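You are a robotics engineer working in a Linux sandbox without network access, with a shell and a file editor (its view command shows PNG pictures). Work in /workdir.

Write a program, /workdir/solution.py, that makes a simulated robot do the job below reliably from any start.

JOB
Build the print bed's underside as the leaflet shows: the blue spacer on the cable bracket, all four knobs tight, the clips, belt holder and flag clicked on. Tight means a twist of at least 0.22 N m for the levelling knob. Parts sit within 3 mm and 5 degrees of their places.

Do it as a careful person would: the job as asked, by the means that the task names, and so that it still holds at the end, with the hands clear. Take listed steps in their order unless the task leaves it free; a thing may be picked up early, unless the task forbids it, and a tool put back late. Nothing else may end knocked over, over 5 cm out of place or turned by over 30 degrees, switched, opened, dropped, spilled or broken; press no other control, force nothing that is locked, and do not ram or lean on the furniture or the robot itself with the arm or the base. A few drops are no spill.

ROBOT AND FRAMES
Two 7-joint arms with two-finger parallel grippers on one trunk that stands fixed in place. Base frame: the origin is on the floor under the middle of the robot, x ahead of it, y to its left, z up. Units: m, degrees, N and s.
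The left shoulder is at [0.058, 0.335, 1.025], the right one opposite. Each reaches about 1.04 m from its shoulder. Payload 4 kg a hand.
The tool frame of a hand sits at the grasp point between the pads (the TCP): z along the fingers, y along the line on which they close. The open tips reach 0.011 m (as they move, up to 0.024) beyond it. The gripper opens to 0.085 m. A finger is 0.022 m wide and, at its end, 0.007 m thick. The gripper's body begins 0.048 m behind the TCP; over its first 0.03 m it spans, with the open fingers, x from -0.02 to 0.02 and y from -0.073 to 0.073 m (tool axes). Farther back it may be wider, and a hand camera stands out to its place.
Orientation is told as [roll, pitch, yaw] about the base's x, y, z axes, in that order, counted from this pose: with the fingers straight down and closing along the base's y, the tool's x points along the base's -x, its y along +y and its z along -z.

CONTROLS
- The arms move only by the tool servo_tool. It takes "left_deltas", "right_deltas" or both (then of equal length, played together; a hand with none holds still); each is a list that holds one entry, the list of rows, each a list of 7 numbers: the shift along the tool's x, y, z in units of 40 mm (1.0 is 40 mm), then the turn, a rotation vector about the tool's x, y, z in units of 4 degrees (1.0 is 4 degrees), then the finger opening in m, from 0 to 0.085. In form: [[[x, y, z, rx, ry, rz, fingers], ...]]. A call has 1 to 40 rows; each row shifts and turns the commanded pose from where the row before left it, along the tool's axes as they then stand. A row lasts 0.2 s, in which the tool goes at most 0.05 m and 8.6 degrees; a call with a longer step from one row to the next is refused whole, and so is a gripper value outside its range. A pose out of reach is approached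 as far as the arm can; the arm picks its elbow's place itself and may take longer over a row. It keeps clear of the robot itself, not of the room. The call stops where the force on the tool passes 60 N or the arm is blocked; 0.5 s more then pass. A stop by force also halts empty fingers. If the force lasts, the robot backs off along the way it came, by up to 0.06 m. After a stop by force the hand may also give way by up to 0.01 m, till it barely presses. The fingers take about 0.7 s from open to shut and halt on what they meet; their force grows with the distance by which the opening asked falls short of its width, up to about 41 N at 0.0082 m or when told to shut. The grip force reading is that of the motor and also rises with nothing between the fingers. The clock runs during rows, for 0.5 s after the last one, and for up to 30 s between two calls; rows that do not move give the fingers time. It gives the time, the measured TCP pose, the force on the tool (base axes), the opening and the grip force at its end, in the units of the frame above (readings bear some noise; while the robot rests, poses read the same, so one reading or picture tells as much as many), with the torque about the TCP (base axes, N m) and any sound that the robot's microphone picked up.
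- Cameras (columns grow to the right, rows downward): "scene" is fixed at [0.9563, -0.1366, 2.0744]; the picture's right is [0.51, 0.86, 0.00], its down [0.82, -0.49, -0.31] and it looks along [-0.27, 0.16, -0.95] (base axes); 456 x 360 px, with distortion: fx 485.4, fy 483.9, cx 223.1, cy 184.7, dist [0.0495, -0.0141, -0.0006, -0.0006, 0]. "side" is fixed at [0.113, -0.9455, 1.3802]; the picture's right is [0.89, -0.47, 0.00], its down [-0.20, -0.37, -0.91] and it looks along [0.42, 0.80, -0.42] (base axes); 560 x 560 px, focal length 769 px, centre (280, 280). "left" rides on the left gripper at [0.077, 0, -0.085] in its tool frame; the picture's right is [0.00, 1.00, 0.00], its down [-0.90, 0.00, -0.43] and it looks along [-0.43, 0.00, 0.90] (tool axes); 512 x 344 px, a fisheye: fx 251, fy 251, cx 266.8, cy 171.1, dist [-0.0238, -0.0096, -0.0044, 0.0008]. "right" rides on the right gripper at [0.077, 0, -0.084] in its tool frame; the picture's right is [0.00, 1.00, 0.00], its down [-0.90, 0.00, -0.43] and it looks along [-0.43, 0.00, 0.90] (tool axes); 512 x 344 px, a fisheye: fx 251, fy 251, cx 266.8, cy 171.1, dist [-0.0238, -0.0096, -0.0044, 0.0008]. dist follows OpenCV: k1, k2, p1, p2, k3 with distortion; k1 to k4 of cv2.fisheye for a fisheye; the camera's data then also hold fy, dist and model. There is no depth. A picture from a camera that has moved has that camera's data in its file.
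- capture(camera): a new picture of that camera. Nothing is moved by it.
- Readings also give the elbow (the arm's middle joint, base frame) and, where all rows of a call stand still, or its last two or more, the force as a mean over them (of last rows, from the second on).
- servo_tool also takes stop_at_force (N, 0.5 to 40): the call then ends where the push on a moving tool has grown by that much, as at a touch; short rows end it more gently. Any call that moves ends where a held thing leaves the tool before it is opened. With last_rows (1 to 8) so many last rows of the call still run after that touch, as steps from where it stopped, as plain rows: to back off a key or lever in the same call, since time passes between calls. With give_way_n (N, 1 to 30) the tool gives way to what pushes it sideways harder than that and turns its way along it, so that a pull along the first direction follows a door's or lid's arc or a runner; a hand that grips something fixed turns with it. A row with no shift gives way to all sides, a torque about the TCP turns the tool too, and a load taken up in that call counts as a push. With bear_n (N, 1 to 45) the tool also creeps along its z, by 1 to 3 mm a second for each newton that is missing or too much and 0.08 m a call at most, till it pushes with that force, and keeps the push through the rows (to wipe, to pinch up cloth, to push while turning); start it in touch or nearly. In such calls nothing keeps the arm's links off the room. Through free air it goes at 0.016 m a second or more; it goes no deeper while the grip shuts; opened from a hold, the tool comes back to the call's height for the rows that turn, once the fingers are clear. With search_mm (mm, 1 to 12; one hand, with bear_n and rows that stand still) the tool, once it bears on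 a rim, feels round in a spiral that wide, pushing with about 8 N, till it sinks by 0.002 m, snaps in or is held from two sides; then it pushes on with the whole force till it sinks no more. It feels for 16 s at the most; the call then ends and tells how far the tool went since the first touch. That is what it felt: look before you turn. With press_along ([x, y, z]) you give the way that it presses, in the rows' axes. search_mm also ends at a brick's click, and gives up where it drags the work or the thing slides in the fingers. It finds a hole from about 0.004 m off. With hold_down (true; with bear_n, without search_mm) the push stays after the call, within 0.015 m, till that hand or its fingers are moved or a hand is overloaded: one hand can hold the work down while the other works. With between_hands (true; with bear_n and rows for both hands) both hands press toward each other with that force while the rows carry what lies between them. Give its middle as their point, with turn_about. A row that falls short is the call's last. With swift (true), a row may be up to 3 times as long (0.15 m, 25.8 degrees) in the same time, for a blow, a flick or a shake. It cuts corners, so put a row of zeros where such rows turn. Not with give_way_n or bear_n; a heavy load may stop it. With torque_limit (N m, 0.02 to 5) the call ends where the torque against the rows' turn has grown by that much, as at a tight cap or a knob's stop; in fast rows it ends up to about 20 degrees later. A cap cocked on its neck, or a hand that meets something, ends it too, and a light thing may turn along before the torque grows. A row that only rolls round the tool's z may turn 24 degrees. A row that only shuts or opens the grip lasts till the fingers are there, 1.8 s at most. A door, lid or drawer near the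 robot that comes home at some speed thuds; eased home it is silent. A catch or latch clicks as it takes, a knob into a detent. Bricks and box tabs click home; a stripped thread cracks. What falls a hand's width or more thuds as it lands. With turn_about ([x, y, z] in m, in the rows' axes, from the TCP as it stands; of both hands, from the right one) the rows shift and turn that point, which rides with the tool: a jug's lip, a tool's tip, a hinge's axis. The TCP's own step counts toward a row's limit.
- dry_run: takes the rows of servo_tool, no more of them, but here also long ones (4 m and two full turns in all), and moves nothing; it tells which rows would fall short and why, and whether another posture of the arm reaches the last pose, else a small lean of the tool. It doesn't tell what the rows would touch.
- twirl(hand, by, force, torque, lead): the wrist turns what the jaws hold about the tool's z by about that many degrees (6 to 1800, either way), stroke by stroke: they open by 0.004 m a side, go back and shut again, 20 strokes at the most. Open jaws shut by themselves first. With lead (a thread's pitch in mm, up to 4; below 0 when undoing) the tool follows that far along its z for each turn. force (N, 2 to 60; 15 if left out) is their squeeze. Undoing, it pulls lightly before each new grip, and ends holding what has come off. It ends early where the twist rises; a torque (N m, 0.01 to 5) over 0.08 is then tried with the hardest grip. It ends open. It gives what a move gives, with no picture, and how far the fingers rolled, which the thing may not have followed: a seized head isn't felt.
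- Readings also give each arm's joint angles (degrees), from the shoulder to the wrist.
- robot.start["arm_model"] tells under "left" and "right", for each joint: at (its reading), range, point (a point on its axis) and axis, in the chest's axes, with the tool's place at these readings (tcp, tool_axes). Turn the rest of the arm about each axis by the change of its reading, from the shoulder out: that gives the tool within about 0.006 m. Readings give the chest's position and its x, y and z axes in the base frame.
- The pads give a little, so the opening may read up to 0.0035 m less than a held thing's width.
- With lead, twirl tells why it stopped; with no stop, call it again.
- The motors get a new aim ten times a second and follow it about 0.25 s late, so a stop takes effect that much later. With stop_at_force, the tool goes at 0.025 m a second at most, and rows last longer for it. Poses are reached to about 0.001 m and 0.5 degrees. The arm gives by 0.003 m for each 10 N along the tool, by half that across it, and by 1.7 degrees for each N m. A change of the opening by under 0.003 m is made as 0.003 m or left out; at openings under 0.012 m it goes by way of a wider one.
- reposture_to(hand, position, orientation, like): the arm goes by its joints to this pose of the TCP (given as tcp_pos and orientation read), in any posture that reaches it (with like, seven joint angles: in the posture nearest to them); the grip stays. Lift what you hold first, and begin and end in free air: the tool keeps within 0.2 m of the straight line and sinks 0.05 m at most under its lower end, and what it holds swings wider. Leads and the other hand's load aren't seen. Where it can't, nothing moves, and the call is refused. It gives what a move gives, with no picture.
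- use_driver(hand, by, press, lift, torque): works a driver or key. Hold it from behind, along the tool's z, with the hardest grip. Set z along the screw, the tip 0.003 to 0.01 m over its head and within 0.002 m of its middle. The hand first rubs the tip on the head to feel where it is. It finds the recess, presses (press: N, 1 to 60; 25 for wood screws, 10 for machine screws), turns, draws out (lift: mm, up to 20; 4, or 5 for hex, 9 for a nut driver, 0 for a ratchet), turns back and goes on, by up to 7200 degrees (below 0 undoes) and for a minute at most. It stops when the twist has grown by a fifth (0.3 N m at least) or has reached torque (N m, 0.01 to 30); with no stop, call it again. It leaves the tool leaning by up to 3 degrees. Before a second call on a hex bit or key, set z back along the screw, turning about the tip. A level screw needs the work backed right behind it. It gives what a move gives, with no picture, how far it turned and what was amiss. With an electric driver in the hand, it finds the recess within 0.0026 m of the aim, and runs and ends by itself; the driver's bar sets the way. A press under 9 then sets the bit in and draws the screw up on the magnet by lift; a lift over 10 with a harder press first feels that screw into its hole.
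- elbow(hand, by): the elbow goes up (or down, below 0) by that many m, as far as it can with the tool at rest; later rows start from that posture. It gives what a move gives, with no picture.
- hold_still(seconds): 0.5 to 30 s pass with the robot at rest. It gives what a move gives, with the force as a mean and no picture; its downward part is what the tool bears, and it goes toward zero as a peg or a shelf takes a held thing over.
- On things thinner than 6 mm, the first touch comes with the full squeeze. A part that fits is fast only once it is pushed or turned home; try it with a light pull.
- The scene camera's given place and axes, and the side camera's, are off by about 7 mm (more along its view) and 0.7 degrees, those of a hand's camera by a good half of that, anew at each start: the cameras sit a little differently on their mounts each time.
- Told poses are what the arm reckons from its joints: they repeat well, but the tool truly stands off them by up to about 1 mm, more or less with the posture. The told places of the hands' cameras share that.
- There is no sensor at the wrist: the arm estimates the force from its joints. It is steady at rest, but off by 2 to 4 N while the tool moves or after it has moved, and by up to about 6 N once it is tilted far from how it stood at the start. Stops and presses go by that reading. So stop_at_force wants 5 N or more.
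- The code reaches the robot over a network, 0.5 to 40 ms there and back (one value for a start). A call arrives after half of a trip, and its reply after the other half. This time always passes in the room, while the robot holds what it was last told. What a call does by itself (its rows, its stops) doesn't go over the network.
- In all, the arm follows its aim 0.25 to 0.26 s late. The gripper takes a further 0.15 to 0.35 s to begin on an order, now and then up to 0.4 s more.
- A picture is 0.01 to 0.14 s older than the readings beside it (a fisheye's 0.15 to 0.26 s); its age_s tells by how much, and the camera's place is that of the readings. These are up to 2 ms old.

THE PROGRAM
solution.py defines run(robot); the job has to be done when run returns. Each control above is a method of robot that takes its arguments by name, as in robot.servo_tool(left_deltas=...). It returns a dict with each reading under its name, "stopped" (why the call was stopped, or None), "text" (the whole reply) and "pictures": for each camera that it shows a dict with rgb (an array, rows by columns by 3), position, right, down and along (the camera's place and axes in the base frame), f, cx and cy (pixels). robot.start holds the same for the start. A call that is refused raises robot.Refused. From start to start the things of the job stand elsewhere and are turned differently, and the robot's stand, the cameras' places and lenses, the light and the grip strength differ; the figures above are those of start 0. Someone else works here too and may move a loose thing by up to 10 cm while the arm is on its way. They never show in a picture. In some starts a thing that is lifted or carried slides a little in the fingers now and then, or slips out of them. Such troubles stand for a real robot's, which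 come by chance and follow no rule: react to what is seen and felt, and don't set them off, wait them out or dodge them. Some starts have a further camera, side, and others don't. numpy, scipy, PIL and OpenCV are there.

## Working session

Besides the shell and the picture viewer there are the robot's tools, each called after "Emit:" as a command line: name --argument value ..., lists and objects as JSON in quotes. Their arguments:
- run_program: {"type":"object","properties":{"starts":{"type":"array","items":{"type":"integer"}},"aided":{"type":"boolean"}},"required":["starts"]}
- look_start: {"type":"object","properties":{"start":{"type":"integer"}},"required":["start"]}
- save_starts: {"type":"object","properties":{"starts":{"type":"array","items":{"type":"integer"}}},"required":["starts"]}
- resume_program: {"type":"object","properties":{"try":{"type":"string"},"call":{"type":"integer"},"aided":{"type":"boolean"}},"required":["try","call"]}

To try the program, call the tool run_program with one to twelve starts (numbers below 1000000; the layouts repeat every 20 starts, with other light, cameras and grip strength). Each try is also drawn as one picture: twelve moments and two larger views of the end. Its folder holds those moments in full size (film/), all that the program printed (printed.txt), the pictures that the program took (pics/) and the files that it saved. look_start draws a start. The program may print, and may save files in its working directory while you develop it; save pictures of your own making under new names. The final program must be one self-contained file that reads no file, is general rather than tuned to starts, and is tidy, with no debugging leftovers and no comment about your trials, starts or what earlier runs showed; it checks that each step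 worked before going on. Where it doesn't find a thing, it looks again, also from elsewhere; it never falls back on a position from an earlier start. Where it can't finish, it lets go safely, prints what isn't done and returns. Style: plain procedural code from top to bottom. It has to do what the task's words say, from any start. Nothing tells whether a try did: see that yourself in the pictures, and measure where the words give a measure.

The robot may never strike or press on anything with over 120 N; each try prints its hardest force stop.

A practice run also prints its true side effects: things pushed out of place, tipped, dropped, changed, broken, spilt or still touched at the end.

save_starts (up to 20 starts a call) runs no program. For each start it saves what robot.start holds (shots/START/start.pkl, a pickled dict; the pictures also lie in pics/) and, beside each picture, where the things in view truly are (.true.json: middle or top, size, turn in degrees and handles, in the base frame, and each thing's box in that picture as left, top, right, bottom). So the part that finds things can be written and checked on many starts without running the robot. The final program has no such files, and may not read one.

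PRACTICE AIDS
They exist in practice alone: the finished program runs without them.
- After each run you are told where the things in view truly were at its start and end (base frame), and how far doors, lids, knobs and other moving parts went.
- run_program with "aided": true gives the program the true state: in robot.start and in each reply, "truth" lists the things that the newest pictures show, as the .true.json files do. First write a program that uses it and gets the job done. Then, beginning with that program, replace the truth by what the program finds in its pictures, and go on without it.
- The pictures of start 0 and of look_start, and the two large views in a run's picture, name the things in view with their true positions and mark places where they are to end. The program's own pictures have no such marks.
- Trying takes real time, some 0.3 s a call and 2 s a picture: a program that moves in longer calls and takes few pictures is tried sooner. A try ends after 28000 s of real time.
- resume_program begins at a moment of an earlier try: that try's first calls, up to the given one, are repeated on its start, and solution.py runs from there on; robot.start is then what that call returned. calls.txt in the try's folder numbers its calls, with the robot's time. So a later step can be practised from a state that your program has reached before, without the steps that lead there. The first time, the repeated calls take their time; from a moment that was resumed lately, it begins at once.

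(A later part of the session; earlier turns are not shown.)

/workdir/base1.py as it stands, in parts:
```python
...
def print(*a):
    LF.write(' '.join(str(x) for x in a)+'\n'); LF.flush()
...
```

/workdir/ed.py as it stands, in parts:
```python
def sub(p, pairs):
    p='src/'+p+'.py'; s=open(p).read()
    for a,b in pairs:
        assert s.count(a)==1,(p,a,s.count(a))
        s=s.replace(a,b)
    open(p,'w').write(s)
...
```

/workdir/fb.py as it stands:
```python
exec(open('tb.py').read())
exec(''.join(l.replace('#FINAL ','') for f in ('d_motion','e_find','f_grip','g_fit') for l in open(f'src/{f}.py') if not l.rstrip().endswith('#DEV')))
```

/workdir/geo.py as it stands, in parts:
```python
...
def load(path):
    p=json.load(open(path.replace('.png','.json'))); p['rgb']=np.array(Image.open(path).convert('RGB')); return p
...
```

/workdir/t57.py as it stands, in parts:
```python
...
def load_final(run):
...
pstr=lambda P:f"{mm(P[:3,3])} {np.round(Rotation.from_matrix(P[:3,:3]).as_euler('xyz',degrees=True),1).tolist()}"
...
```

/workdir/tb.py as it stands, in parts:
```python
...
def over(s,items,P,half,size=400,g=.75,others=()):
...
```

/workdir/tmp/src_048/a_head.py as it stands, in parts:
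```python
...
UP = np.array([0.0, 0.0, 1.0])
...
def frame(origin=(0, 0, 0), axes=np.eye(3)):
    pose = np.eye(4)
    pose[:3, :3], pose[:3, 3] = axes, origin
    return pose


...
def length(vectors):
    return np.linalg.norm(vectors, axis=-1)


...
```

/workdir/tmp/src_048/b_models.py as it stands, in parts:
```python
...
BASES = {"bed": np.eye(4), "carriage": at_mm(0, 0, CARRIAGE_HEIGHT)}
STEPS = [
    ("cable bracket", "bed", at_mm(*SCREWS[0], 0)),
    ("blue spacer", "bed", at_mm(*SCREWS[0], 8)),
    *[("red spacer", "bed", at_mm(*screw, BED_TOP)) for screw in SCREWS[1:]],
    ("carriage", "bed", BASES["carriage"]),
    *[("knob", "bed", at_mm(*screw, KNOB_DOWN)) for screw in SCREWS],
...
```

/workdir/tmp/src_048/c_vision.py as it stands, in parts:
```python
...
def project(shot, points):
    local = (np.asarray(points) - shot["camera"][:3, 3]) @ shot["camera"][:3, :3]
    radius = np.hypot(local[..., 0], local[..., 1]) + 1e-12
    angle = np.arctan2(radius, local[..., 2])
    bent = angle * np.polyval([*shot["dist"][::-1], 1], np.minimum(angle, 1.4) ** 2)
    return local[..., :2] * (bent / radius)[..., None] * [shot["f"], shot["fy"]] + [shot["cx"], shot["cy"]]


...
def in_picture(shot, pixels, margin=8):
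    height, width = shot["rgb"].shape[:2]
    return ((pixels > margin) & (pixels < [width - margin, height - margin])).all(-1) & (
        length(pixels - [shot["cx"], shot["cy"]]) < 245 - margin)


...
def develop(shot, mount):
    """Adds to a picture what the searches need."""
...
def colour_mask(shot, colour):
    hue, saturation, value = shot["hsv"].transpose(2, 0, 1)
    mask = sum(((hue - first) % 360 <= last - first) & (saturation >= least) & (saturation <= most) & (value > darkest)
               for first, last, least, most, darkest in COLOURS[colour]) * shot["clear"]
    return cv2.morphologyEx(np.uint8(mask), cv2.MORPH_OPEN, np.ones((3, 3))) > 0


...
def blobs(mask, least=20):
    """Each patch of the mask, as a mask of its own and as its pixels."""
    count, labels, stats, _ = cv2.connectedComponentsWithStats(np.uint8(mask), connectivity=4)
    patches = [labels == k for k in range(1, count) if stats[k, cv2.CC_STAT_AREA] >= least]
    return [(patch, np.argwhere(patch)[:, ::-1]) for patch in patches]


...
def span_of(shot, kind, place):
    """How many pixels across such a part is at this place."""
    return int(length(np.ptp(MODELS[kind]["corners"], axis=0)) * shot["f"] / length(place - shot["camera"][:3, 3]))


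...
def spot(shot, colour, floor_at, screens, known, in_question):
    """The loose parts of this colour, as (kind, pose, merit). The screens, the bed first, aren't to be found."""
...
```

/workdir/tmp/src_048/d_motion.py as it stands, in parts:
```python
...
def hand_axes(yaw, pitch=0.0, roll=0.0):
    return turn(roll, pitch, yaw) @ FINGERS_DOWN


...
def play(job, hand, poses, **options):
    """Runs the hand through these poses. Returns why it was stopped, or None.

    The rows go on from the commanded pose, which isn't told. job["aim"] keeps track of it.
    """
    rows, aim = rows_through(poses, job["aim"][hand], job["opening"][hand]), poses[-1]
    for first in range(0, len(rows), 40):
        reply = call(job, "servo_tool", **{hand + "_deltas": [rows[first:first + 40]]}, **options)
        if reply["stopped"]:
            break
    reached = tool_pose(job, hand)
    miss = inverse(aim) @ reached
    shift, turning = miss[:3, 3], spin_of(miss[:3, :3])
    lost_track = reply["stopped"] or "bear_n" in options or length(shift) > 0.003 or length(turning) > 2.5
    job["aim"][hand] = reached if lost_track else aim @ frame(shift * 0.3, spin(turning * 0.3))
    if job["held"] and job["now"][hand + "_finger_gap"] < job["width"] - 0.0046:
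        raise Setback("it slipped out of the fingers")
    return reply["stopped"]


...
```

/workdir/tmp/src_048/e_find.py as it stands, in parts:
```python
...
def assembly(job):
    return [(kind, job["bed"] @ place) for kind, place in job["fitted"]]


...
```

```bash
cd /workdir && sed -n 84,176p src/e_find.py; sed -n 159,208p src/c_vision.py; grep -h "felt bed" runs/0[234]*/log.txt | awk '{print $3}' | sort -n | tr '\n' ' '
```

```text
def first_sight_of_bed(job):
    for shift in ([0, 0, 0], [0.08, -0.12, 0.04], [-0.08, 0, 0.1], [0.05, 0.15, 0.05]):
        shots = []
        for hand in HANDS:
            travel(job, hand, shifted(lookout_pose(job, hand), np.array(shift) * [1, SIDE[hand], 1]), 0.0, 3)
        for hand in HANDS:
            shot = look(job, hand)
            shot["bed"], shot["support"] = spot_bed(shot)
            shots += [shot] * (shot["support"] > 0.55)
        if shots:
            job["bed"] = level(max(shots, key=lambda shot: shot["support"])["bed"])
            job["working"] = "left"
            return shots
    raise GiveUp("the bed can't be seen")


def feel_bed(job, hand):
    """The height of the bed, found by a light touch with the shut fingers. None if they meet nothing there."""
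    point = apply(job["bed"], [-0.045, 0, BED_TOP / 1000 + tip_reach(0)])
    yaw = heading_of(point - job["shoulder"][hand]) + SIDE[hand] * 30
    job["opening"][hand] = 0.0
    go_free(job, hand, frame(point + UP * 0.005, hand_axes(yaw)), 1)
    push(job, hand, 8)
    error = tool_pose(job, hand)[2, 3] - point[2]
    ease_off(job, hand)
    move(job, hand, raised(job["aim"][hand], 0.02), 0.01)
    job["opening"][hand] = 0.085
    log('   felt bed', mm(error))  #DEV
    return job["bed"][2, 3] + error if abs(error) < 0.004 else None


def calibrate_cameras(job):
    """Looks at the bed from three sides with each hand, and feels how high it lies."""
    shots = first_sight_of_bed(job)
    for hand in HANDS[::-1]:
        good = 0
        for turned, pitch in ((190, 25), (110, 12), (30, -10), (70, -5), (150, 20), (230, 15)):
            shot = look_at(job, hand, job["bed"][:3, 3], 0.24, turned, pitch)
            shot["bed"], support = fit_widely(shot, "bed", job["bed"])
            if support < 0.5:
                shot["bed"], support = spot_bed(shot)
            log('calib', hand, round(support, 2))  #DEV
            if support >= 0.5:
                job["bed"], good = level(shot["bed"]), good + 1
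                shots.append(shot)
            if good == 3:
                break
        else:
            raise GiveUp("the bed can't be seen well enough")
    job["mount"], job["bed"] = calibrate(shots)
    log('mounts', *[pstr(job["mount"][h]) for h in HANDS], 'bed', pstr(job["bed"]))  #DEV
    job["mount"], job["bed"] = calibrate(shots, feel_bed(job, job["working"]))
    log('mounts', *[pstr(job["mount"][h]) for h in HANDS], 'bed', pstr(job["bed"]))  #DEV


def follow(job, shot, base, others=()):
    """Measures the bed or the carriage anew, since the board under them slides easily. None if it isn't there."""
    guess, others = base_pose(job, base), [thing for thing in assembly(job) if thing[0] != base] + list(others)
    starts = [guess] + [guess @ frame(axes=turn(z=yaw)) for yaw in (0, 2, -2, 4, -4)]
    best, pose, support = -1.0, guess, 0.0
    for count, start in enumerate(starts):
        if count > 1 and support > LEAST_SUPPORT[base] + 0.12:
            break
        start = sweep(shot, base, start, grid(0.016, 0.001), others)[0] if count else start
        found, share = fit(shot, base, start, start, [3, 3, 0.4, 0.05, 0.05, 0.6], others, REACHES[2:])
        change = inverse(guess) @ found
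        merit = share - min(0.04, 15 * length(change[:3, 3])) - 0.01 * abs(yaw_of(change))
        credible = length(change[:2, 3]) < 0.003 or len(edges_in_view(shot, base, found, others)) >= 100
        if merit > best and credible:
            best, pose, support = merit, found, share
    log('   follow', base, round(support, 2), pstr(pose))  #DEV
    if support < LEAST_SUPPORT[base]:
        return None
    job["bed"] = level(pose @ inverse(BASES[base]), job["bed"][2, 3])
    return pose


def find_bed_again(job):
    """Looks at the whole bed, wherever it is now."""
    for turned, distance in ((30, 0.26), (100, 0.3), (170, 0.33)):
        shot = look_at(job, nearer_hand(job, job["bed"][:3, 3]), job["bed"][:3, 3], distance, turned)
        if follow(job, shot, "bed") is not None:
            return
        if any(kind == "carriage" for kind, _ in job["fitted"]):
            found = [pose for _, pose, _ in spot_carriage(shot, job["bed"][2, 3] + 0.01)]
        else:
            found = [pose for pose, support in [spot_bed(shot)] if support > 0.5]
        if found:
            job["bed"] = level(found[0], job["bed"][2, 3])
            return
    raise GiveUp("the bed can't be seen any more")


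def level(pose, height=None):
    """The pose without its tilt."""
    return frame([*pose[:2, 3], pose[2, 3] if height is None else height], turn(z=yaw_of(pose)))


def calibrate(shots, height=None):
    """Finds how each camera truly sits on its hand from views of the bed. Gives that and the bed's pose.

    The unknowns are the two mounts, the bed's pose, whose height may be given, and the arm's error in each picture.
    """
    slack = np.r_[[3, 3, 6, 0.3, 0.3, 0.3] * 2, 30, 30, 0.15 if height else 30, 0.05, 0.05, 10,
                  ([0.35] * 3 + [0.06] * 3) * len(shots)]
    amounts, stiffness, first = np.zeros(len(slack)), np.diag(slack ** -2.0), level(shots[-1]["bed"], height)
    marks = MODELS["bed"]["points"][::20]
    for reach in (0, 0, 0, 4, 3, 3, 2, 2, 2, None):
        mounts = {hand: small_move(amounts[6 * k:6 * k + 6], np.eye(4)) for k, hand in enumerate(HANDS)}
        bed = small_move(amounts[12:18], first) @ first
        if reach is None:
            return mounts, level(bed)
        normal, pull = stiffness.copy(), -stiffness @ amounts
        for k, shot in enumerate(shots):
            own, mount = slice(18 + 6 * k, 24 + 6 * k), 6 * HANDS.index(shot["hand"])
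            view = {**shot, "camera": small_move(amounts[own], shot["tool"]) @ shot["told"] @ mounts[shot["hand"]]}
            if reach:
                index = edges_in_view(view, "bed", bed, [])
                points, offsets, slopes, weight = edge_offsets(view, "bed", bed, index, reach)
                weight = robust(offsets, weight, reach)
            else:
                pixels, slopes = project_with_slopes(view, apply(bed, marks))
                offsets = (project(shot, apply(shot["bed"], marks)) - pixels).ravel()
                points, slopes, weight = apply(bed, marks).repeat(2, 0), slopes.swapaxes(1, 2).reshape(-1, 3), 1.0
            rows = np.zeros((len(points), len(slack)))
            rows[:, mount:mount + 6] = -rigid_slopes(points, slopes, view["camera"])
            rows[:, 12:18] = rigid_slopes(points, slopes, bed)
            rows[:, own] = -rigid_slopes(points, slopes, shot["tool"])
            normal, pull = normal + rows.T * weight @ rows, pull + rows.T * weight @ offsets
        amounts += np.linalg.solve(normal, pull)


def develop(shot, mount):
    """Adds to a picture what the searches need."""
    shot["told"] = frame(shot["position"], np.array([shot["right"], shot["down"], shot["along"]]).T)
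    shot["camera"] = shot["told"] @ mount
    shot["tone"] = (shot["rgb"].astype(np.float32) / 255 + 0.04) ** 0.7
    shot["hsv"] = cv2.cvtColor(cv2.GaussianBlur(shot["rgb"].astype(np.float32) / 255, (0, 0), 0.7), cv2.COLOR_RGB2HSV)
    fingers = cover(shot, gripper_solids(shot["gap"])[2:], shot["tool"], np.zeros(shot["rgb"].shape[:2], np.uint8))
    shot["clear"] = (fingers == 0) & in_picture(shot, np.indices(fingers.shape)[::-1].transpose(1, 2, 0), 2)
    return shot


-5.0 -2.7 -2.3 -2.0 -1.7 -1.7 -1.7 -1.6 -1.4 -1.3 -1.3 -1.2 -1.1 -1.0 -1.0 -1.0 -0.9 -0.9 -0.8 -0.8 -0.8 -0.7 -0.7 -0.7 -0.7 -0.6 -0.6 -0.5 -0.5 -0.5 -0.4 -0.4 -0.4 -0.3 -0.3 -0.3 -0.3 -0.3 -0.2 -0.2 -0.1 -0.1 -0.0 0.1 0.1 0.1 0.2 0.2 0.2 0.2 0.3 0.3 0.3 0.4 0.4 0.5 0.8 0.8 0.9 1.0 1.0 1.1 1.2 1.3 1.4 1.4 1.7 1.7 2.0 2.0 2.2 
```

```bash
cd /workdir && python - <<'EOF'
from ed import *
sub('e_find',[('frame(point + UP * 0.005, hand_axes(yaw)), 1)','frame(point + UP * 0.009, hand_axes(yaw)), 1)'),
('if abs(error) < 0.004 else None','if abs(error) < 0.012 else None')])
EOF
sed -n 169,186p src/d_motion.py; ls runs/048_start171/pics/*.png | tail -75 | xargs -n1 basename | tr '\n' ' '; cat t57.py; cat t32.py
```

```text
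def push(job, hand, force, **options):
    """Presses down with this force. The push leans toward the shoulder, since the loaded arm gives outward."""
    aim = job["aim"][hand]
    inward = (job["shoulder"][hand] - aim[:3, 3]) * [1, 1, 0]
    way = inward / length(inward) * (0 if options else 0.27) - UP
    along = aim[:3, :3].T @ way / length(way)
    return play(job, hand, [aim] * (3 if options else 6), bear_n=force, press_along=along.tolist(), **options)


def ease_off(job, hand):
    """Takes the push back, which the loaded arm would otherwise turn into a lunge."""
    for _ in range(3):
        push(job, hand, 3)
        if job["now"][hand + "_contact_force"][2] < 8:
            break


def view_pose(job, hand, target, distance, yaw, pitch=0.0):
475_right.png 477_right.png 482_right.png 536_right.png 539_right.png 545_right.png 551_right.png 553_right.png 558_right.png 564_right.png 566_right.png 571_right.png 577_right.png 579_right.png 585_right.png 593_right.png 595_right.png 605_left.png 608_left.png 611_left.png 614_right.png 620_right.png 628_right.png 631_right.png 634_right.png 637_right.png 641_left.png 645_right.png 648_right.png 651_right.png 656_left.png 659_left.png 662_left.png 666_right.png 670_left.png 673_left.png 676_left.png 679_left.png 683_right.png 687_left.png 691_right.png 694_right.png 697_right.png 702_left.png 705_left.png 708_left.png 712_right.png 716_left.png 719_left.png 722_left.png 725_left.png 729_right.png 733_left.png 737_right.png 741_right.png 744_right.png 748_left.png 751_left.png 754_left.png 758_right.png 762_left.png 765_left.png 768_left.png 771_left.png 775_right.png 779_left.png 784_right.png 787_right.png 790_right.png 794_left.png 797_left.png 800_left.png 804_right.png 808_left.png 811_left.png exec(open('fb.py').read())
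import glob,json,pickle,sys,os
def load_final(run):
    fs=sorted(f for f in glob.glob(f'runs/{run}/pics/*.png') if '/000' not in f)
    calls=[int(l.split()[0]) for l in open(f'runs/{run}/calls.txt') if 'capture' in l]
    ref={s['hand']:s for s in list(shots('runs/035_start136/shots.pkl'))[:2]}
    rel={h:inverse(s['told'])@s['tool'] for h,s in ref.items()}
    S={}
    for f,c in zip(fs,calls):
        s=json.load(open(f[:-3]+'json')); s['rgb']=cv2.imread(f)[...,::-1].copy(); s['hand']=f.split('_')[-1][:-4]; s['n']=c
        for k in ('position','right','down','along'): s[k]=np.array(s[k])
        s['tool']=frame(s['position'],np.array([s['right'],s['down'],s['along']]).T)@rel[s['hand']]; s['gap']=0.085
        S[c]=s
    cal=[develop(S[c],np.eye(4)) for c in calls[:8]]
    for s in cal: s['bed'],s['sup']=spot_bed(s)
    mount,bed=calibrate([s for s in cal if s['sup']>.5],0.749)
    return S,mount,bed
mm=lambda v:np.round(np.array(v)*1000,1).tolist()
pstr=lambda P:f"{mm(P[:3,3])} {np.round(Rotation.from_matrix(P[:3,:3]).as_euler('xyz',degrees=True),1).tolist()}"
if __name__=='__main__':
    S,mount,bed=load_final('045_start156'); print(pstr(bed),[pstr(m) for m in mount.values()])
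    pickle.dump((S,mount,bed),open('tmp/s156.pkl','wb'))
    for n in (138,141,151,230,237,340,348,447,454,463,471,485,488,491,498,554,557,560,572):
        s=S[n]; s['gap']=0.035 if n in (151,237,348,454,463,471,498) else 0.044 if n in (230,340,447) else 0.085
        develop(s,mount[s['hand']])
        k=6+(n>200)+(n>300)+(n>400)
        oth=[(a,bed@BASES[b]@p) for a,b,p in STEPS[:k] if a!='carriage']
        g=bed@BASES['carriage']; best=(None,0)
        for yaw in (0,2,-2):
            st=sweep(s,'carriage',g@frame(axes=turn(z=yaw)),grid(0.016,0.001,(0,0.003)),oth)[0]
            best=max(best,fit(s,'carriage',st,st,[3,3,3,1.5,1.5,2],oth,REACHES[2:]),key=itemgetter(1))
        p,sup=best; b=p@inverse(BASES['carriage'])
        if sup>.45: bed=level(b,0.749)
        print(n,s['hand'],round(sup,2),pstr(b),'screw',mm(apply(b,[-.075,-.075,.032])))
exec(open('fb.py').read())
C={}
def get(run,n):
    if run not in C: C[run]={s['n']:s for s in shots(f'runs/{run}/shots.pkl')}
    s=C[run][min(C[run],key=lambda k:abs(k-n))]; develop(s,s['job']['mount'][s['hand']]); return s
def crops(L,size=300,cols=4,g=.7):
    ims=[]
    for run,n,P,half in L:
        s=get(run,n); im=over(s,[],np.array(P),half,size,g); cv2.putText(im,str(s['n']),(4,14),0,.5,(255,255,0),1); ims.append(im)
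    while len(ims)%cols: ims.append(ims[0]*0)
    cv2.imwrite('tmp/a.png',np.vstack([np.hstack(ims[i:i+cols]) for i in range(0,len(ims),cols)])[...,::-1])
```

```bash
cd /workdir && cat > t58.py <<'EOF'
from t57 import *
S,mount,bed=load_final('048_start171'); print(pstr(bed))
pickle.dump((S,mount,bed),open('tmp/s171.pkl','wb'))
ks=sorted(S); print(ks[-66:])
ims=[]
for n in ks[-60:-44]:
    s=S[n]; develop(s,mount[s['hand']])
    im=over(s,[],np.array([.63,-.05,.76]),50,300,.7); cv2.putText(im,str(n)+s['hand'][0],(4,14),0,.5,(255,255,0),1); ims.append(im)
cv2.imwrite('tmp/a.png',np.vstack([np.hstack(ims[i:i+4]) for i in range(0,16,4)])[...,::-1])
EOF
python t58.py; grep -n "def over" -A14 fb.py
```

```text
[689.9, 74.5, 749.0] [0.0, 0.0, -0.1]
[507, 509, 514, 520, 522, 527, 535, 537, 547, 550, 553, 556, 561, 569, 572, 575, 578, 582, 586, 589, 592, 596, 599, 602, 606, 610, 613, 616, 619, 623, 627, 631, 634, 637, 641, 644, 647, 651, 655, 658, 661, 664, 668, 672, 676, 679, 682, 686, 689, 692, 696, 700, 703, 706, 709, 713, 717, 721, 724, 727, 731, 734, 737, 741, 745, 748]
```

View /workdir/tmp/a.png

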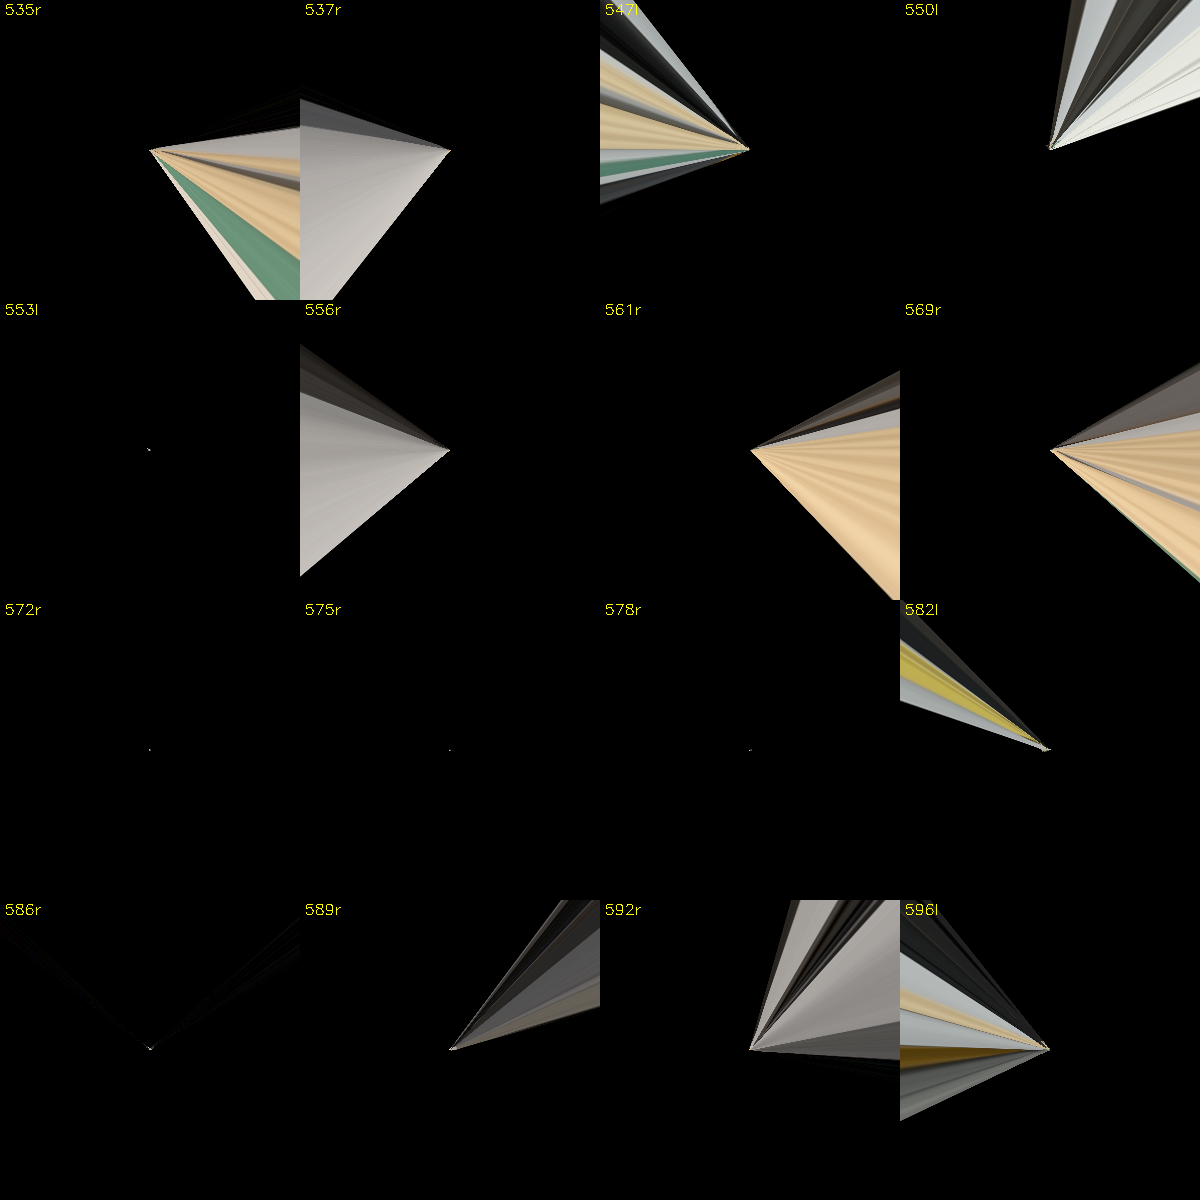

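```bash
cd /workdir && cat > t58.py <<'EOF'
from t57 import *
S,mount,bed=pickle.load(open('tmp/s171.pkl','rb'))
ks=sorted(S); ims=[]; P=np.array([.63,-.05,.76])
for n in ks[-60:]:
    s=S[n]; develop(s,mount[s['hand']])
    if in_picture(s,project(s,P[None]))[0] and length(s['camera'][:3,3]-P)<.33 and len(ims)<8:
        im=over(s,[],P,.05,300,.7); cv2.putText(im,str(n)+s['hand'][0],(4,14),0,.5,(255,255,0),1); ims.append(im)
cv2.imwrite('tmp/a.png',np.vstack([np.hstack(ims[i:i+4]) for i in range(0,8,4)])[...,::-1])
EOF
python t58.py
```

```text
(no output)
```

View /workdir/tmp/a.png

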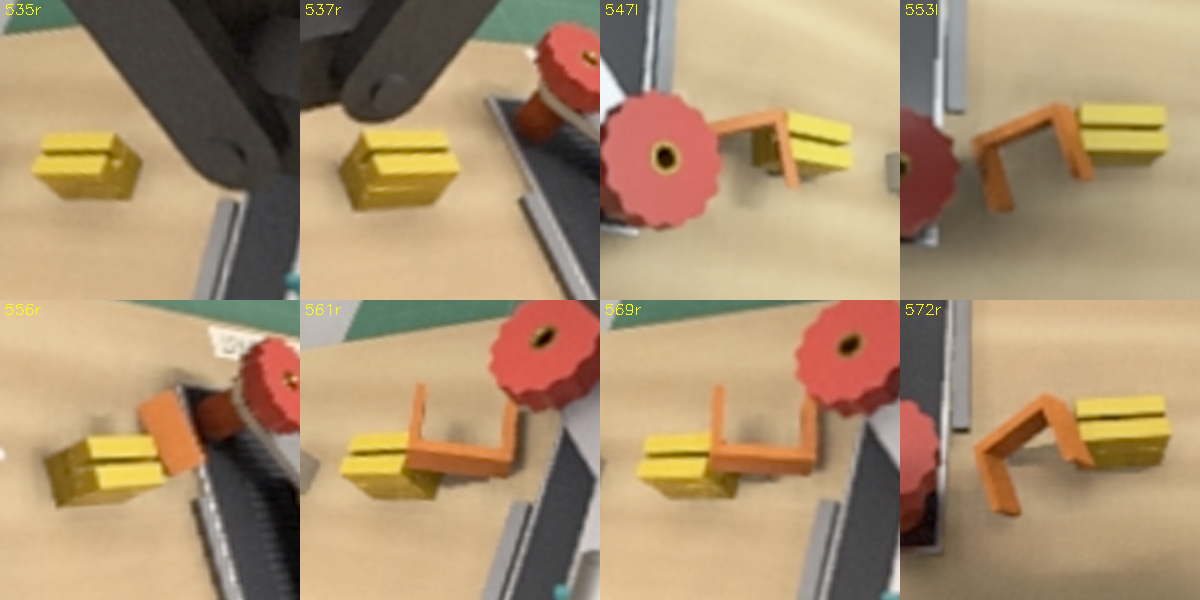

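```bash
cd /workdir && sed -n 1,52p src/e_find.py; sed -n 177,294p src/e_find.py; sed -n 336,372p src/g_fit.py; awk '$1>=538 && $1<=580' runs/048_start171/calls.txt | tr '\n' ';' | sed 's/servo_tool/s/g; s/capture/C/g'
```

```text
# ---------------------------------------------------------------- finding things

WORK_AREA = (0.2, 0.68)     # how far from the bed's middle, along its x and y, loose parts are looked for
SURE = 0.55                 # the merit from which a find is trusted
LIKELY = 0.5                # the merit from which a find is remembered, to be looked at closely if nothing better shows
LEAST_SUPPORT = {"bed": 0.45, "carriage": 0.36}


def look(job, hand):
    shot = dict(call(job, "capture", camera=hand)["pictures"][hand])
    shot.update(hand=hand, tool=tool_pose(job, hand), gap=job["now"][hand + "_finger_gap"])
    develop(shot, job["mount"][hand])
    dev_shot(shot, job)  #DEV
    return shot


def base_pose(job, base):
    return job["bed"] @ BASES[base]


def assembly(job):
    return [(kind, job["bed"] @ place) for kind, place in job["fitted"]]


def all_things(job):
    return [("bed", job["bed"]), *assembly(job), *((kind, pose) for kind, pose, _ in job["loose"])]


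def highest(job):
    return max(apply(pose, MODELS[kind]["corners"])[:, 2].max() for kind, pose in all_things(job))


def floor_at(job, point):
    """The height of what a loose part at this point lies on."""
    board = job["bed"][2, 3]
    if point is None:
        return board
    local = apply(inverse(job["bed"]), point)
    x, y, _ = abs(local) * 1000
    if x < 48 and y < 56 and any(kind == "carriage" for kind, _ in job["fitted"]):
        return board + (CARRIAGE_HEIGHT + 4) / 1000
    if (BOARD["normals"] @ local > BOARD["offsets"])[:4].any():
        return board + BOARD["corners"][0, 2]
    return board + BED_TOP / 1000 * (max(x, y) < 90)


def on_bed(job, pose):
    return floor_at(job, pose[:3, 3]) > floor_at(job, None)


def in_line(shot, one, other):
    """Whether the camera sees these two points one behind the other."""
    eye = shot["camera"][:3, 3]
    return length(np.cross(other - eye, one - eye)) < 0.013 * length(one - eye)


def note_loose(job, shot, point, radius):
    """Brings the list of loose parts around this point up to date."""
    placed = [kind for kind, _ in job["fitted"]]
    wanted = [kind for kind in PARTS if placed.count(kind) < [step[0] for step in STEPS].count(kind)]

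    def in_question(place):
        return length((place - point)[:2]) < radius and (abs(apply(inverse(job["bed"]), place)[:2]) < WORK_AREA).all()

    def near(kind, pose):
        return in_question(middle_of(kind, pose))

    def in_sight(kind, pose):
        pixels = project(shot, apply(pose, MODELS[kind]["corners"]))
        return in_picture(shot, pixels).all() and shot["clear"][tuple(np.int32(pixels).T[::-1])].all()

    carriages = [thing for thing in job["loose"] if thing[0] == "carriage"]
    found = []
    if "carriage" in wanted and (not carriages or near(*carriages[0][:2])):
        found = spot_carriage(shot, job["bed"][2, 3])
    screens = [("bed", job["bed"])] + assembly(job) + [thing[:2] for thing in found or carriages]
    known, floor = [thing for thing in job["loose"] if thing[2] > SURE], partial(floor_at, job)
    for colour in dict.fromkeys(PARTS[kind]["colour"] for kind in wanted):
        found += spot(shot, colour, floor, screens, known, in_question)
    if "bearing" in wanted:
        seated = [middle_of(*thing) for thing in screens if thing[0] in ("bearing", "flag", "belt holder")]
        found += [(kind, pose, merit) for kind, pose, merit in spot_bearings(shot, point, radius, floor, known)
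                  if near(kind, pose) and not any(in_line(shot, middle_of(kind, pose), place) for place in seated)]
    for kind, pose, _ in job["loose"]:
        if kind not in ("bearing", "carriage") and near(kind, pose):
            found += spot_again(shot, kind, pose, screens[1:])
    found = [(kind, pose, merit - 0.2 * (kind != "carriage" and not in_sight(kind, pose)))
             for kind, pose, merit in found if kind in wanted]
    kept = [thing for thing in job["loose"] if not (near(*thing[:2]) and in_sight(*thing[:2]))]
    job["loose"] = []
    for kind, pose, merit in sorted(found + [(k, p, m - 0.1 * near(k, p)) for k, p, m in kept], key=lambda t: -t[2]):
        twins = [other for other in job["loose"] if length(middle_of(kind, pose) - middle_of(*other[:2])) < 0.012
                 or kind == other[0] == "carriage"]
        if merit > 0.3 and not twins:
            job["loose"].append((kind, pose, merit))
            if merit > LIKELY and near(kind, pose) and not on_bed(job, pose):
                job["glimpses"].append((kind, pose, merit))
    log('   seen', [(k, mm(p[:3, 3]), round(yaw_of(p)), round(tilt_of(p)), round(float(m), 2)) for k, p, m in found if m > 0.4 and radius > 0.1 or length((middle_of(k, p) - point)[:2]) < 0.03])  #DEV
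    return found


def misses_at(job, point):
    return sum(length((point - miss)[:2]) < 0.014 for miss in job["misses"])


def candidates(job, kind):
    """The loose parts of this kind with their merits, the best first. Each miss at a spot counts against it."""
    found = [(merit - 0.08 * misses_at(job, middle_of(kind, pose)), pose)
             for other, pose, merit in job["loose"] if other == kind]
    return sorted(found, key=lambda thing: -thing[0])


def is_known(job, kind):
    return any(merit > SURE for merit, _ in candidates(job, kind))


def recall(job, kind):
    """Puts a part that was only glimpsed on the list, since a shadow may have hidden it. Tells if there is one."""
    for other, pose, _ in sorted(job["glimpses"], key=lambda thing: -thing[2]):
        if other == kind and not misses_at(job, middle_of(kind, pose)):
            forget(job, middle_of(kind, pose))
            job["loose"].append((kind, pose, SURE + 0.01))
            log('   recall', kind, pstr(pose))  #DEV
            return True
    return False


def survey(job, point, turned):
    shot = look_at(job, nearer_hand(job, point), point, 0.26, turned, 0 if turned < 90 else 5)
    follow(job, shot, "bed")
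    note_loose(job, shot, point, 0.2)


def search_for(job, kind, turned):
    """Looks over the table from place after place until a part of this kind is worth a close look."""
    side = SIDE[job["working"] or "left"]
    places = [(0.04, 0.24 * side), (0.04, -0.22 * side), (0.08, 0.15), (0.08, -0.15), (0, 0), (-0.08, 0.15),
              (-0.08, -0.15), (0.02, -0.36), (0.02, 0.36), (0.02, -0.54), (0.02, 0.54)]
    points = [apply(job["bed"], [x, y, 0]) for x, y in places]
    if job["last seen"] is not None:
        survey(job, job["last seen"], turned)
        points.sort(key=lambda point: length(point - job["last seen"]))
    for point in points:
        if is_known(job, kind) or recall(job, kind):
            return
        survey(job, point, turned)


def forget(job, point):
    for things in ("loose", "glimpses"):
        job[things] = [thing for thing in job[things] if length(middle_of(*thing[:2]) - point) > 0.014]


def find_again(job, shot, kind, pose):
    """Measures a loose part anew from close by. None if it isn't there any more, or doesn't show well enough."""
    point = job["last seen"] = middle_of(kind, pose)
    found = []
    for other, seen, merit in note_loose(job, shot, point, 0.09):
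        moved = length(middle_of(other, seen) - point)
        if other == kind and (merit > SURE and moved < 0.014 or merit > 0.4 and moved < 0.003):
            found.append((merit, seen))
    if found:
        return max(found, key=itemgetter(0))[1]
    job["misses"].append(point)
    forget(job, point)
    return None


def run(robot):
    start = robot.start
    job = {"robot": robot, "now": start, "heard": "", "turned": 0.0, "working": None, "held": None, "last seen": None,
           "bed": None, "fitted": [], "loose": [], "glimpses": [], "free spots": [], "misses": [], "blocked": [],
           "in place": False, "laid": None, "tares": {hand: [] for hand in HANDS},
           "mount": dict.fromkeys(HANDS, np.eye(4)), "opening": dict.fromkeys(HANDS, 0.085),
           "posture": {hand: start[hand + "_joint angles"] for hand in HANDS},
           "shoulder": {hand: np.add(start["arm_model"][hand]["point"][1], start["chest position"]) for hand in HANDS}}
    job["aim"] = {hand: tool_pose(job, hand) for hand in HANDS}
    try:
        for kind, base, place in dev_steps(job):  #DEV
            log('STEP', len(job["fitted"]), kind, 'call', DEV['n'], 't', job["now"]["time_s"]); dev_save(job)  #DEV
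            do_step(job, kind, base, place)  #DEV
            if kind == "carriage":  #DEV
                straighten_bracket(job)  #DEV
        #FINAL calibrate_cameras(job)
        #FINAL for kind, base, place in STEPS:
        #FINAL     do_step(job, kind, base, place)
        #FINAL     if kind == "carriage":
        #FINAL         straighten_bracket(job)
    except (GiveUp, Setback) as trouble:
        print("Stopped:", trouble)
        log('GAVE UP', trouble)  #DEV
    for leave in (back_off, park):
        try:
            leave(job)
        except Setback as trouble:
            print("While clearing the hands:", trouble)
    left = [kind for kind, _, _ in STEPS[len(job["fitted"]):]]
    print("Not fitted: " + ", ".join(left) if left else "All parts are fitted.")
538 1115.4 s s;539 1117.3 s s;540 1118.6 s s;541 1122.1 s s;542 1123.0 s s;543 1124.4 s s;544 1128.3 s s;545 1131.4 s s;546 1132.7 s s;547 1132.7 s C;548 1136.4 s s;549 1137.3 s s;550 1137.3 s C;551 1141.2 s s;552 1142.1 s s;553 1142.1 s C;554 1146.9 s s;555 1151.8 s s;556 1151.8 s C;557 1153.5 s s;558 1155.4 s s;559 1156.9 s s;560 1162.8 s s;561 1162.9 s C;562 1164.0 s s;563 1164.7 s s;564 1166.0 s s;565 1167.8 s s;566 1169.5 s s;567 1170.4 s s;568 1172.5 s s;569 1172.5 s C;570 1178.1 s s;571 1179.6 s s;572 1179.7 s C;573 1181.3 s s;574 1182.2 s s;575 1182.2 s C;576 1183.9 s s;577 1184.8 s s;578 1184.8 s C;579 1188.1 s s;580 1192.0 s s;
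```

```bash
cd /workdir && sed -n 294,428p src/c_vision.py; sed -n 468,510p src/c_vision.py; grep -n "RESTS" -A8 src/b_models.py | head -30
```

```text
def resting(kind, axes, middle, floor):
    """The pose of a part that lies so turned on the floor, with its middle over this point."""
    corners = MODELS[kind]["corners"] @ axes.T
    return frame([*(middle - axes @ MODELS[kind]["middle"])[:2], floor - corners[:, 2].min()], axes)


def middle_of(kind, pose):
    return apply(pose, MODELS[kind]["middle"])


def span_of(shot, kind, place):
    """How many pixels across such a part is at this place."""
    return int(length(np.ptp(MODELS[kind]["corners"], axis=0)) * shot["f"] / length(place - shot["camera"][:3, 3]))


def overlap(shot, kind, pose, patch, centre, size):
    """How well the part's outline agrees with the patch, from 0 to 1."""
    corner = np.maximum(np.int32(centre) - size, 0)
    window = slice(corner[1], corner[1] + 2 * size), slice(corner[0], corner[0] + 2 * size)
    seen = patch[window]
    drawn = cover(shot, MODELS[kind]["solids"], pose, np.zeros(seen.shape, np.uint8), corner) > 0
    both = (drawn & seen).sum()
    return both / (patch.sum() + (drawn & (shot["clear"][window] | seen)).sum() - both)


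def outline_mask(shot, kind, pose):
    return cover(shot, MODELS[kind]["solids"], pose, np.zeros(shot["clear"].shape, np.uint8)) > 0


def coloured_share(shot, kind, pose, colour):
    """How much of the part's outline has this colour in the picture."""
    drawn = outline_mask(shot, kind, pose) & shot["clear"]
    return (drawn & colour_mask(shot, colour)).sum() / max(drawn.sum(), 50)


def oddness(shot, kind, pose, patch, ground):
    """What speaks against a find: it lies on none of the likely ground, or it is as dull as the kit's grey supports."""
    drawn, value = outline_mask(shot, kind, pose), shot["hsv"][..., 2]
    inside, ring = ~grown(~drawn, 3) & ~grown(~patch, 3), grown(drawn, 19) & ~grown(drawn, 7) & shot["clear"]
    if inside.sum() < 10 or ring.sum() < 10:
        return 0.3
    darkest, brightest = np.percentile(value[inside], (5, 95)) / (np.median(value[ring]) + 0.01)
    dull = PARTS[kind]["colour"] == "pale" and brightest < 0.9 and brightest - darkest < 0.58
    return 0.2 * dull + 0.2 * (1 - ground[ring].mean())


def first_guesses(shot, kind, patch, centre, span, floor):
    """The few resting poses whose outlines and edges suit the patch best."""
    guesses, starts = [], []
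    for rest, period in RESTS[kind][kind == "bearing":]:       # a lying bearing is known by its gleam
        for yaw in range(0, period, 12):
            axes = turn(z=yaw) @ turn(*rest)
            height = middle_of(kind, resting(kind, axes, UP, floor))[2]
            pose = resting(kind, axes, cast(shot, centre, height), floor)
            guesses.append((overlap(shot, kind, pose, patch, centre, span) - 0.08 * any(rest), pose))
    guesses.sort(key=lambda guess: -guess[0])
    for share, guess in guesses[:16]:
        if share > max(0.3, guesses[0][0] - 0.15):
            pose, strength = sweep(shot, kind, guess, grid(0.004, 0.001))
            starts.append((share + strength, pose))
    return [pose for _, pose in sorted(starts, key=lambda start: -start[0])[:4]]


def floors_under(shot, pixel, floor_at):
    """The heights of what a part at this pixel may lie on."""
    return {floor_at(cast(shot, pixel, floor_at(None) + height)) for height in (0.01, 0.035)}


def right_end_up(shot, kind, pose):
    """The pose, or the one with foot and top changed over, which has the same outline, if the edges suit it better."""
    middle, about = MODELS[kind]["middle"], frame(middle_of(kind, pose))
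    other = pose @ frame(middle, turn(x=180)) @ frame(-middle)
    other, support = fit(shot, kind, other, about, FLAT_SLACK, (), REACHES[3:])
    return other if support > fit(shot, kind, pose, about, FLAT_SLACK, (), REACHES[3:])[1] + 0.04 else pose


def explain(shot, kind, patch, floor, known):
    """The resting pose of this kind of part that explains the patch best: (merit, kind, pose)."""
    pixels, best = np.argwhere(patch)[:, ::-1], (0.0, kind, None)
    centre = pixels.mean(0)
    span = span_of(shot, kind, cast(shot, centre, floor))
    known = [pose for other, pose, _ in known
             if other == kind != "bearing" and length(project(shot, middle_of(kind, pose)) - centre) < span / 3]
    guesses = known + [sweep(shot, kind, pose, grid(0.003, 0.001))[0] for pose in known]
    if span > 14 and 0.06 < len(pixels) / span ** 2 < 0.8:
        guesses += first_guesses(shot, kind, patch, centre, span, floor)
    for count, guess in enumerate(guesses):
        about = frame(middle_of(kind, guess))
        pose, support = fit(shot, kind, guess, about, FLAT_SLACK, (), REACHES[3:])
        merit = (overlap(shot, kind, pose, patch, centre, span) + support) / 2
        merit += 0.05 * (count < 2 * len(known)) - 0.06 * (tilt_of(pose) > 10)
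        best = max(best, (merit, kind, pose), key=itemgetter(0))
    if kind == "belt holder" and best[0] > 0:
        return best[0], kind, right_end_up(shot, kind, best[2])
    return best


def halves(patch):
    rows, columns = np.indices(patch.shape)
    for angle in np.radians(range(0, 360, 30)):
        across = columns * np.cos(angle) + rows * np.sin(angle)
        yield patch & (across > np.median(across[patch]))


def parts_in(shot, kinds, patch, floor_at, known):
    """The part that the patch shows, or the two, since things that touch show as one. Gives (merit, kind, pose)."""
    def best_of(pieces):
        options = product(kinds, pieces, floors_under(shot, centre, floor_at))
        return max((explain(shot, kind, piece, floor, known) for kind, piece, floor in options), key=itemgetter(0))

    centre = np.argwhere(patch).mean(0)[::-1]
    whole, place = best_of([patch]), cast(shot, centre, floor_at(None))
    if whole[0] > 0.66 or "flag" in kinds or not 0.42 < patch.sum() / span_of(shot, kinds[0], place) ** 2 < 1.7:
        return [whole]
    one = best_of(halves(patch))
    if one[0] < 0.45:
        return [whole]
    rest = [piece for piece, _ in blobs(patch & ~grown(outline_mask(shot, *one[1:]), 3))]
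    two = [one] + ([best_of([max(rest, key=np.sum)])] if rest else [])
    two = [best_of([patch & grown(outline_mask(shot, kind, pose), 7)]) for merit, kind, pose in two if merit > 0.3]
    two = [(merit - 0.04, kind, pose) for merit, kind, pose in two]
    return two if max(two, key=itemgetter(0))[0] > whole[0] + 0.04 else [whole]


def perched(shot, kind, pose, patch, others):
    """The part as it lies aslant on something higher than its floor: (merit, kind, pose)."""
    middle, best = middle_of(kind, pose), (0.0, kind, pose)
    ray, centre, span = shot["camera"][:3, 3] - middle, project(shot, middle), span_of(shot, kind, middle)
    for lift in np.outer((0, 0.005, 0.01), ray / ray[2]):
        found, support = fit(shot, kind, shifted(pose, lift), frame(middle + lift), FREE_SLACK, others, REACHES[3:])
        merit = (overlap(shot, kind, found, patch, centre, span) + support) / 2 - 0.07
        best = max(best, (merit, kind, found), key=itemgetter(0))
    return best


def spot_again(shot, kind, pose, others):
    """The part, as (kind, pose, merit), if its edges alone show it where it was: glare may hide its colour."""
    start = sweep(shot, kind, pose, grid(0.003, 0.001), others)[0]
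    found, support = fit(shot, kind, start, frame(middle_of(kind, start)), FLAT_SLACK, others, REACHES[3:])
    return [(kind, found, min(support, 0.56))] if support > 0.5 and length((found - pose)[:3, 3]) < 0.003 else []


def spot(shot, colour, floor_at, screens, known, in_question):
    """The loose parts of this colour, as (kind, pose, merit). The screens, the bed first, aren't to be found."""
    mask, found = colourless_mask(shot, screens[0][1]) if colour == "pale" else colour_mask(shot, colour), []
    kinds = [kind for kind in RESTS if PARTS[kind]["colour"] == colour]
    for kind, pose in screens:
        if colour == "pale" or kind in kinds or kind == "carriage" and colour == "teal":
            mask &= ~grown(outline_mask(shot, kind, pose), 5)
    bed = outline_mask(shot, "sheet", screens[0][1]) | outline_mask(shot, "rim", screens[0][1])
    ground = np.maximum(colour_mask(shot, "wood"), bed * (0.5 if colour == "pale" else 0.9))
    for patch, pixels in blobs(mask):
        place = cast(shot, pixels.mean(0), floor_at(None) + 0.01)
        parts = parts_in(shot, kinds, patch, floor_at, known) if in_question(place) else []
        parts = [part for part in parts if part[0] > 0.42]
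        if len(parts) == 1 and colour != "pale" and floor_at(place) > floor_at(None):
            parts = [max(parts[0], perched(shot, *parts[0][1:], patch, screens[1:]), key=itemgetter(0))]
        found += [(kind, pose, merit - oddness(shot, kind, pose, patch, ground)) for merit, kind, pose in parts]
    return found
141:RESTS = {
142-    "cable bracket": [((0, 0), 360), ((90, 0), 360), ((-90, 0), 360), ((180, 0), 360)],
143-    "blue spacer": [((0, 0), 1), ((90, 0), 180)],
144-    "red spacer": [((0, 0), 1), ((90, 0), 180)],
145-    "knob": [((0, 0), 1), ((180, 0), 1), ((90, 0), 360), ((28, 0), 360)],
146-    "bearing": [((0, 0), 180), ((0, 90), 1)],
147-    "clip": [((0, 0), 180), ((180, 0), 180), ((0, 90), 360), ((90, 0), 360)],
148-    "flag": [((0, 0), 180), ((0, 90), 360), ((90, 0), 360)],
149-    "belt holder": [((0, 0), 180), ((180, 0), 180), ((90, 0), 360), ((0, 90), 360)],
```

```bash
cd /workdir && cat > t59.py <<'EOF'
from t57 import *
S,mount,bed=pickle.load(open('tmp/s171.pkl','rb'))
job={'bed':bed,'fitted':[(a,BASES[b]@p) for a,b,p in STEPS[:15]],'loose':[]}
P=np.array([.626,-.043,.764]); ims=[]
for n in sorted(S):
    if n<547: continue
    s=S[n]; develop(s,mount[s['hand']])
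    if not(in_picture(s,project(s,P[None]))[0] and length(s['camera'][:3,3]-P)<.36): continue
    screens=[('bed',bed)]+assembly(job)
    f=spot(s,'orange',partial(floor_at,job),screens,[],lambda p:length((p-P)[:2])<.04)
    m=colour_mask(s,'orange'); c=project(s,P)
    bl=[(len(px),round(len(px)/span_of(s,'clip',P)**2,2)) for pa,px in blobs(m) if length(px.mean(0)-c)<40]
    print(n,round(length(s['camera'][:3,3]-P),2),bl,[(k,pstr(p),round(m,2)) for k,p,m in f])
    if len(ims)<16:
        ims.append(over(s,[(k,p) for k,p,_ in f],P,.04,240,.7)); cv2.putText(ims[-1],str(n),(4,14),0,.5,(255,255,0),1)
        ims.append(over({**s,'rgb':np.uint8(np.dstack([m]*3)*255)},[],P,.04,240,.7))
    if n>640: break
cv2.imwrite('tmp/a.png',np.vstack([np.hstack(ims[i:i+4]) for i in range(0,12,4)])[...,::-1])
EOF
python t59.py; grep -n '"clip"' src/b_models.py | cut -c1-200; sed -n 1,15p src/c_vision.py; sed -n 217,223p src/c_vision.py
```

```text
547 0.24 [(43, 0.02), (115, 0.06)] []
553 0.23 [(562, 0.27)] [('clip', '[617.0, -50.7, 754.9] [156.2, 90.0, -178.2]', np.float64(0.56))]
556 0.3 [(287, 0.22)] []
561 0.24 [(530, 0.26)] []
569 0.26 [(425, 0.25), (48, 0.03)] []
572 0.2 [(975, 0.32)] [('clip', '[628.5, -43.0, 749.0] [0.0, -0.0, 21.3]', np.float64(0.43))]
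575 0.25 [(615, 0.33)] [('clip', '[632.6, -41.7, 749.0] [-0.0, -0.0, 7.6]', np.float64(0.42))]
578 0.26 [(614, 0.35)] [('clip', '[626.5, -44.6, 749.0] [0.0, 0.0, 45.4]', np.float64(0.49))]
582 0.25 [(45, 0.02), (275, 0.14)] []
586 0.21 [(884, 0.35)] [('clip', '[629.7, -42.1, 749.0] [0.0, -0.0, 23.0]', np.float64(0.4))]
589 0.24 [(800, 0.4)] [('clip', '[636.8, -44.3, 765.5] [90.0, -0.0, -82.3]', np.float64(0.46))]
592 0.29 [(409, 0.3)] []
596 0.34 [(21, 0.02)] []
616 0.21 [(900, 0.35)] [('clip', '[626.2, -44.5, 749.0] [-0.0, -0.0, 45.4]', np.float64(0.37))]
619 0.26 [(564, 0.34)] [('clip', '[637.9, -41.4, 765.5] [90.0, -0.0, -70.4]', np.float64(0.46))]
623 0.24 [(604, 0.29)] [('clip', '[614.2, -50.7, 754.9] [136.3, 90.0, 150.4]', np.float64(0.44))]
627 0.25 [(590, 0.3)] []
631 0.27 [(606, 0.38)] []
634 0.28 [(543, 0.36)] [('clip', '[624.7, -44.3, 774.4] [-180.0, 0.0, 154.9]', np.float64(0.45))]
637 0.31 [(340, 0.29)] []
661 0.24 [(692, 0.34)] []
116:    "clip": [block(5.95, 16.5, 22, 25.4)] + [block(5.95, 1.5, 0, 22, 0, 15 * side) for side in BOTH],
134:    "clip": {"colour": "orange", "period": 180, "width": 33, "low": 11.5, "entry": 8.5, "clicks": True},
147:    "clip": [((0, 0), 180), ((180, 0), 180), ((0, 90), 360), ((90, 0), 360)],
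162:    *[("clip", "carriage", at_mm(*seat, 4)) for seat in SEATS],


# ---------------------------------------------------------------- seeing

REACHES = (8, 8, 5, 5, 3, 3, 2, 2, 2)       # px searched across an edge, round by round
FLAT_SLACK = (3, 3, 0.1, 0.1, 0.1, 10)      # mm and degrees by which a guess at a resting part may be off
FREE_SLACK = (3, 3, 3, 8, 8, 10)
COLOURS = {     # ranges of hue and of saturation, and the least brightness
    "red": [(-14, 9, 0.46, 1, 0.2)], "brick": [(8, 18.5, 0.58, 1, 0.15)], "amber": [(26, 42, 0.6, 1, 0.3)],
    "orange": [(17, 27.5, 0.62, 1, 0.18), (17, 25.5, 0.47, 1, 0.35)], "teal": [(164, 200, 0.3, 1, 0.12)],
    "yellow": [(37, 60, 0.57, 1, 0.18), (46, 65, 0.42, 1, 0.6)], "blue": [(204, 240, 0.36, 1, 0.12)],
    "pale": [(0, 360, 0, 0.31, 0.25)], "wood": [(24, 48, 0.25, 0.58, 0)],
}


def colour_mask(shot, colour):
    hue, saturation, value = shot["hsv"].transpose(2, 0, 1)
    mask = sum(((hue - first) % 360 <= last - first) & (saturation >= least) & (saturation <= most) & (value > darkest)
               for first, last, least, most, darkest in COLOURS[colour]) * shot["clear"]
    return cv2.morphologyEx(np.uint8(mask), cv2.MORPH_OPEN, np.ones((3, 3))) > 0
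```

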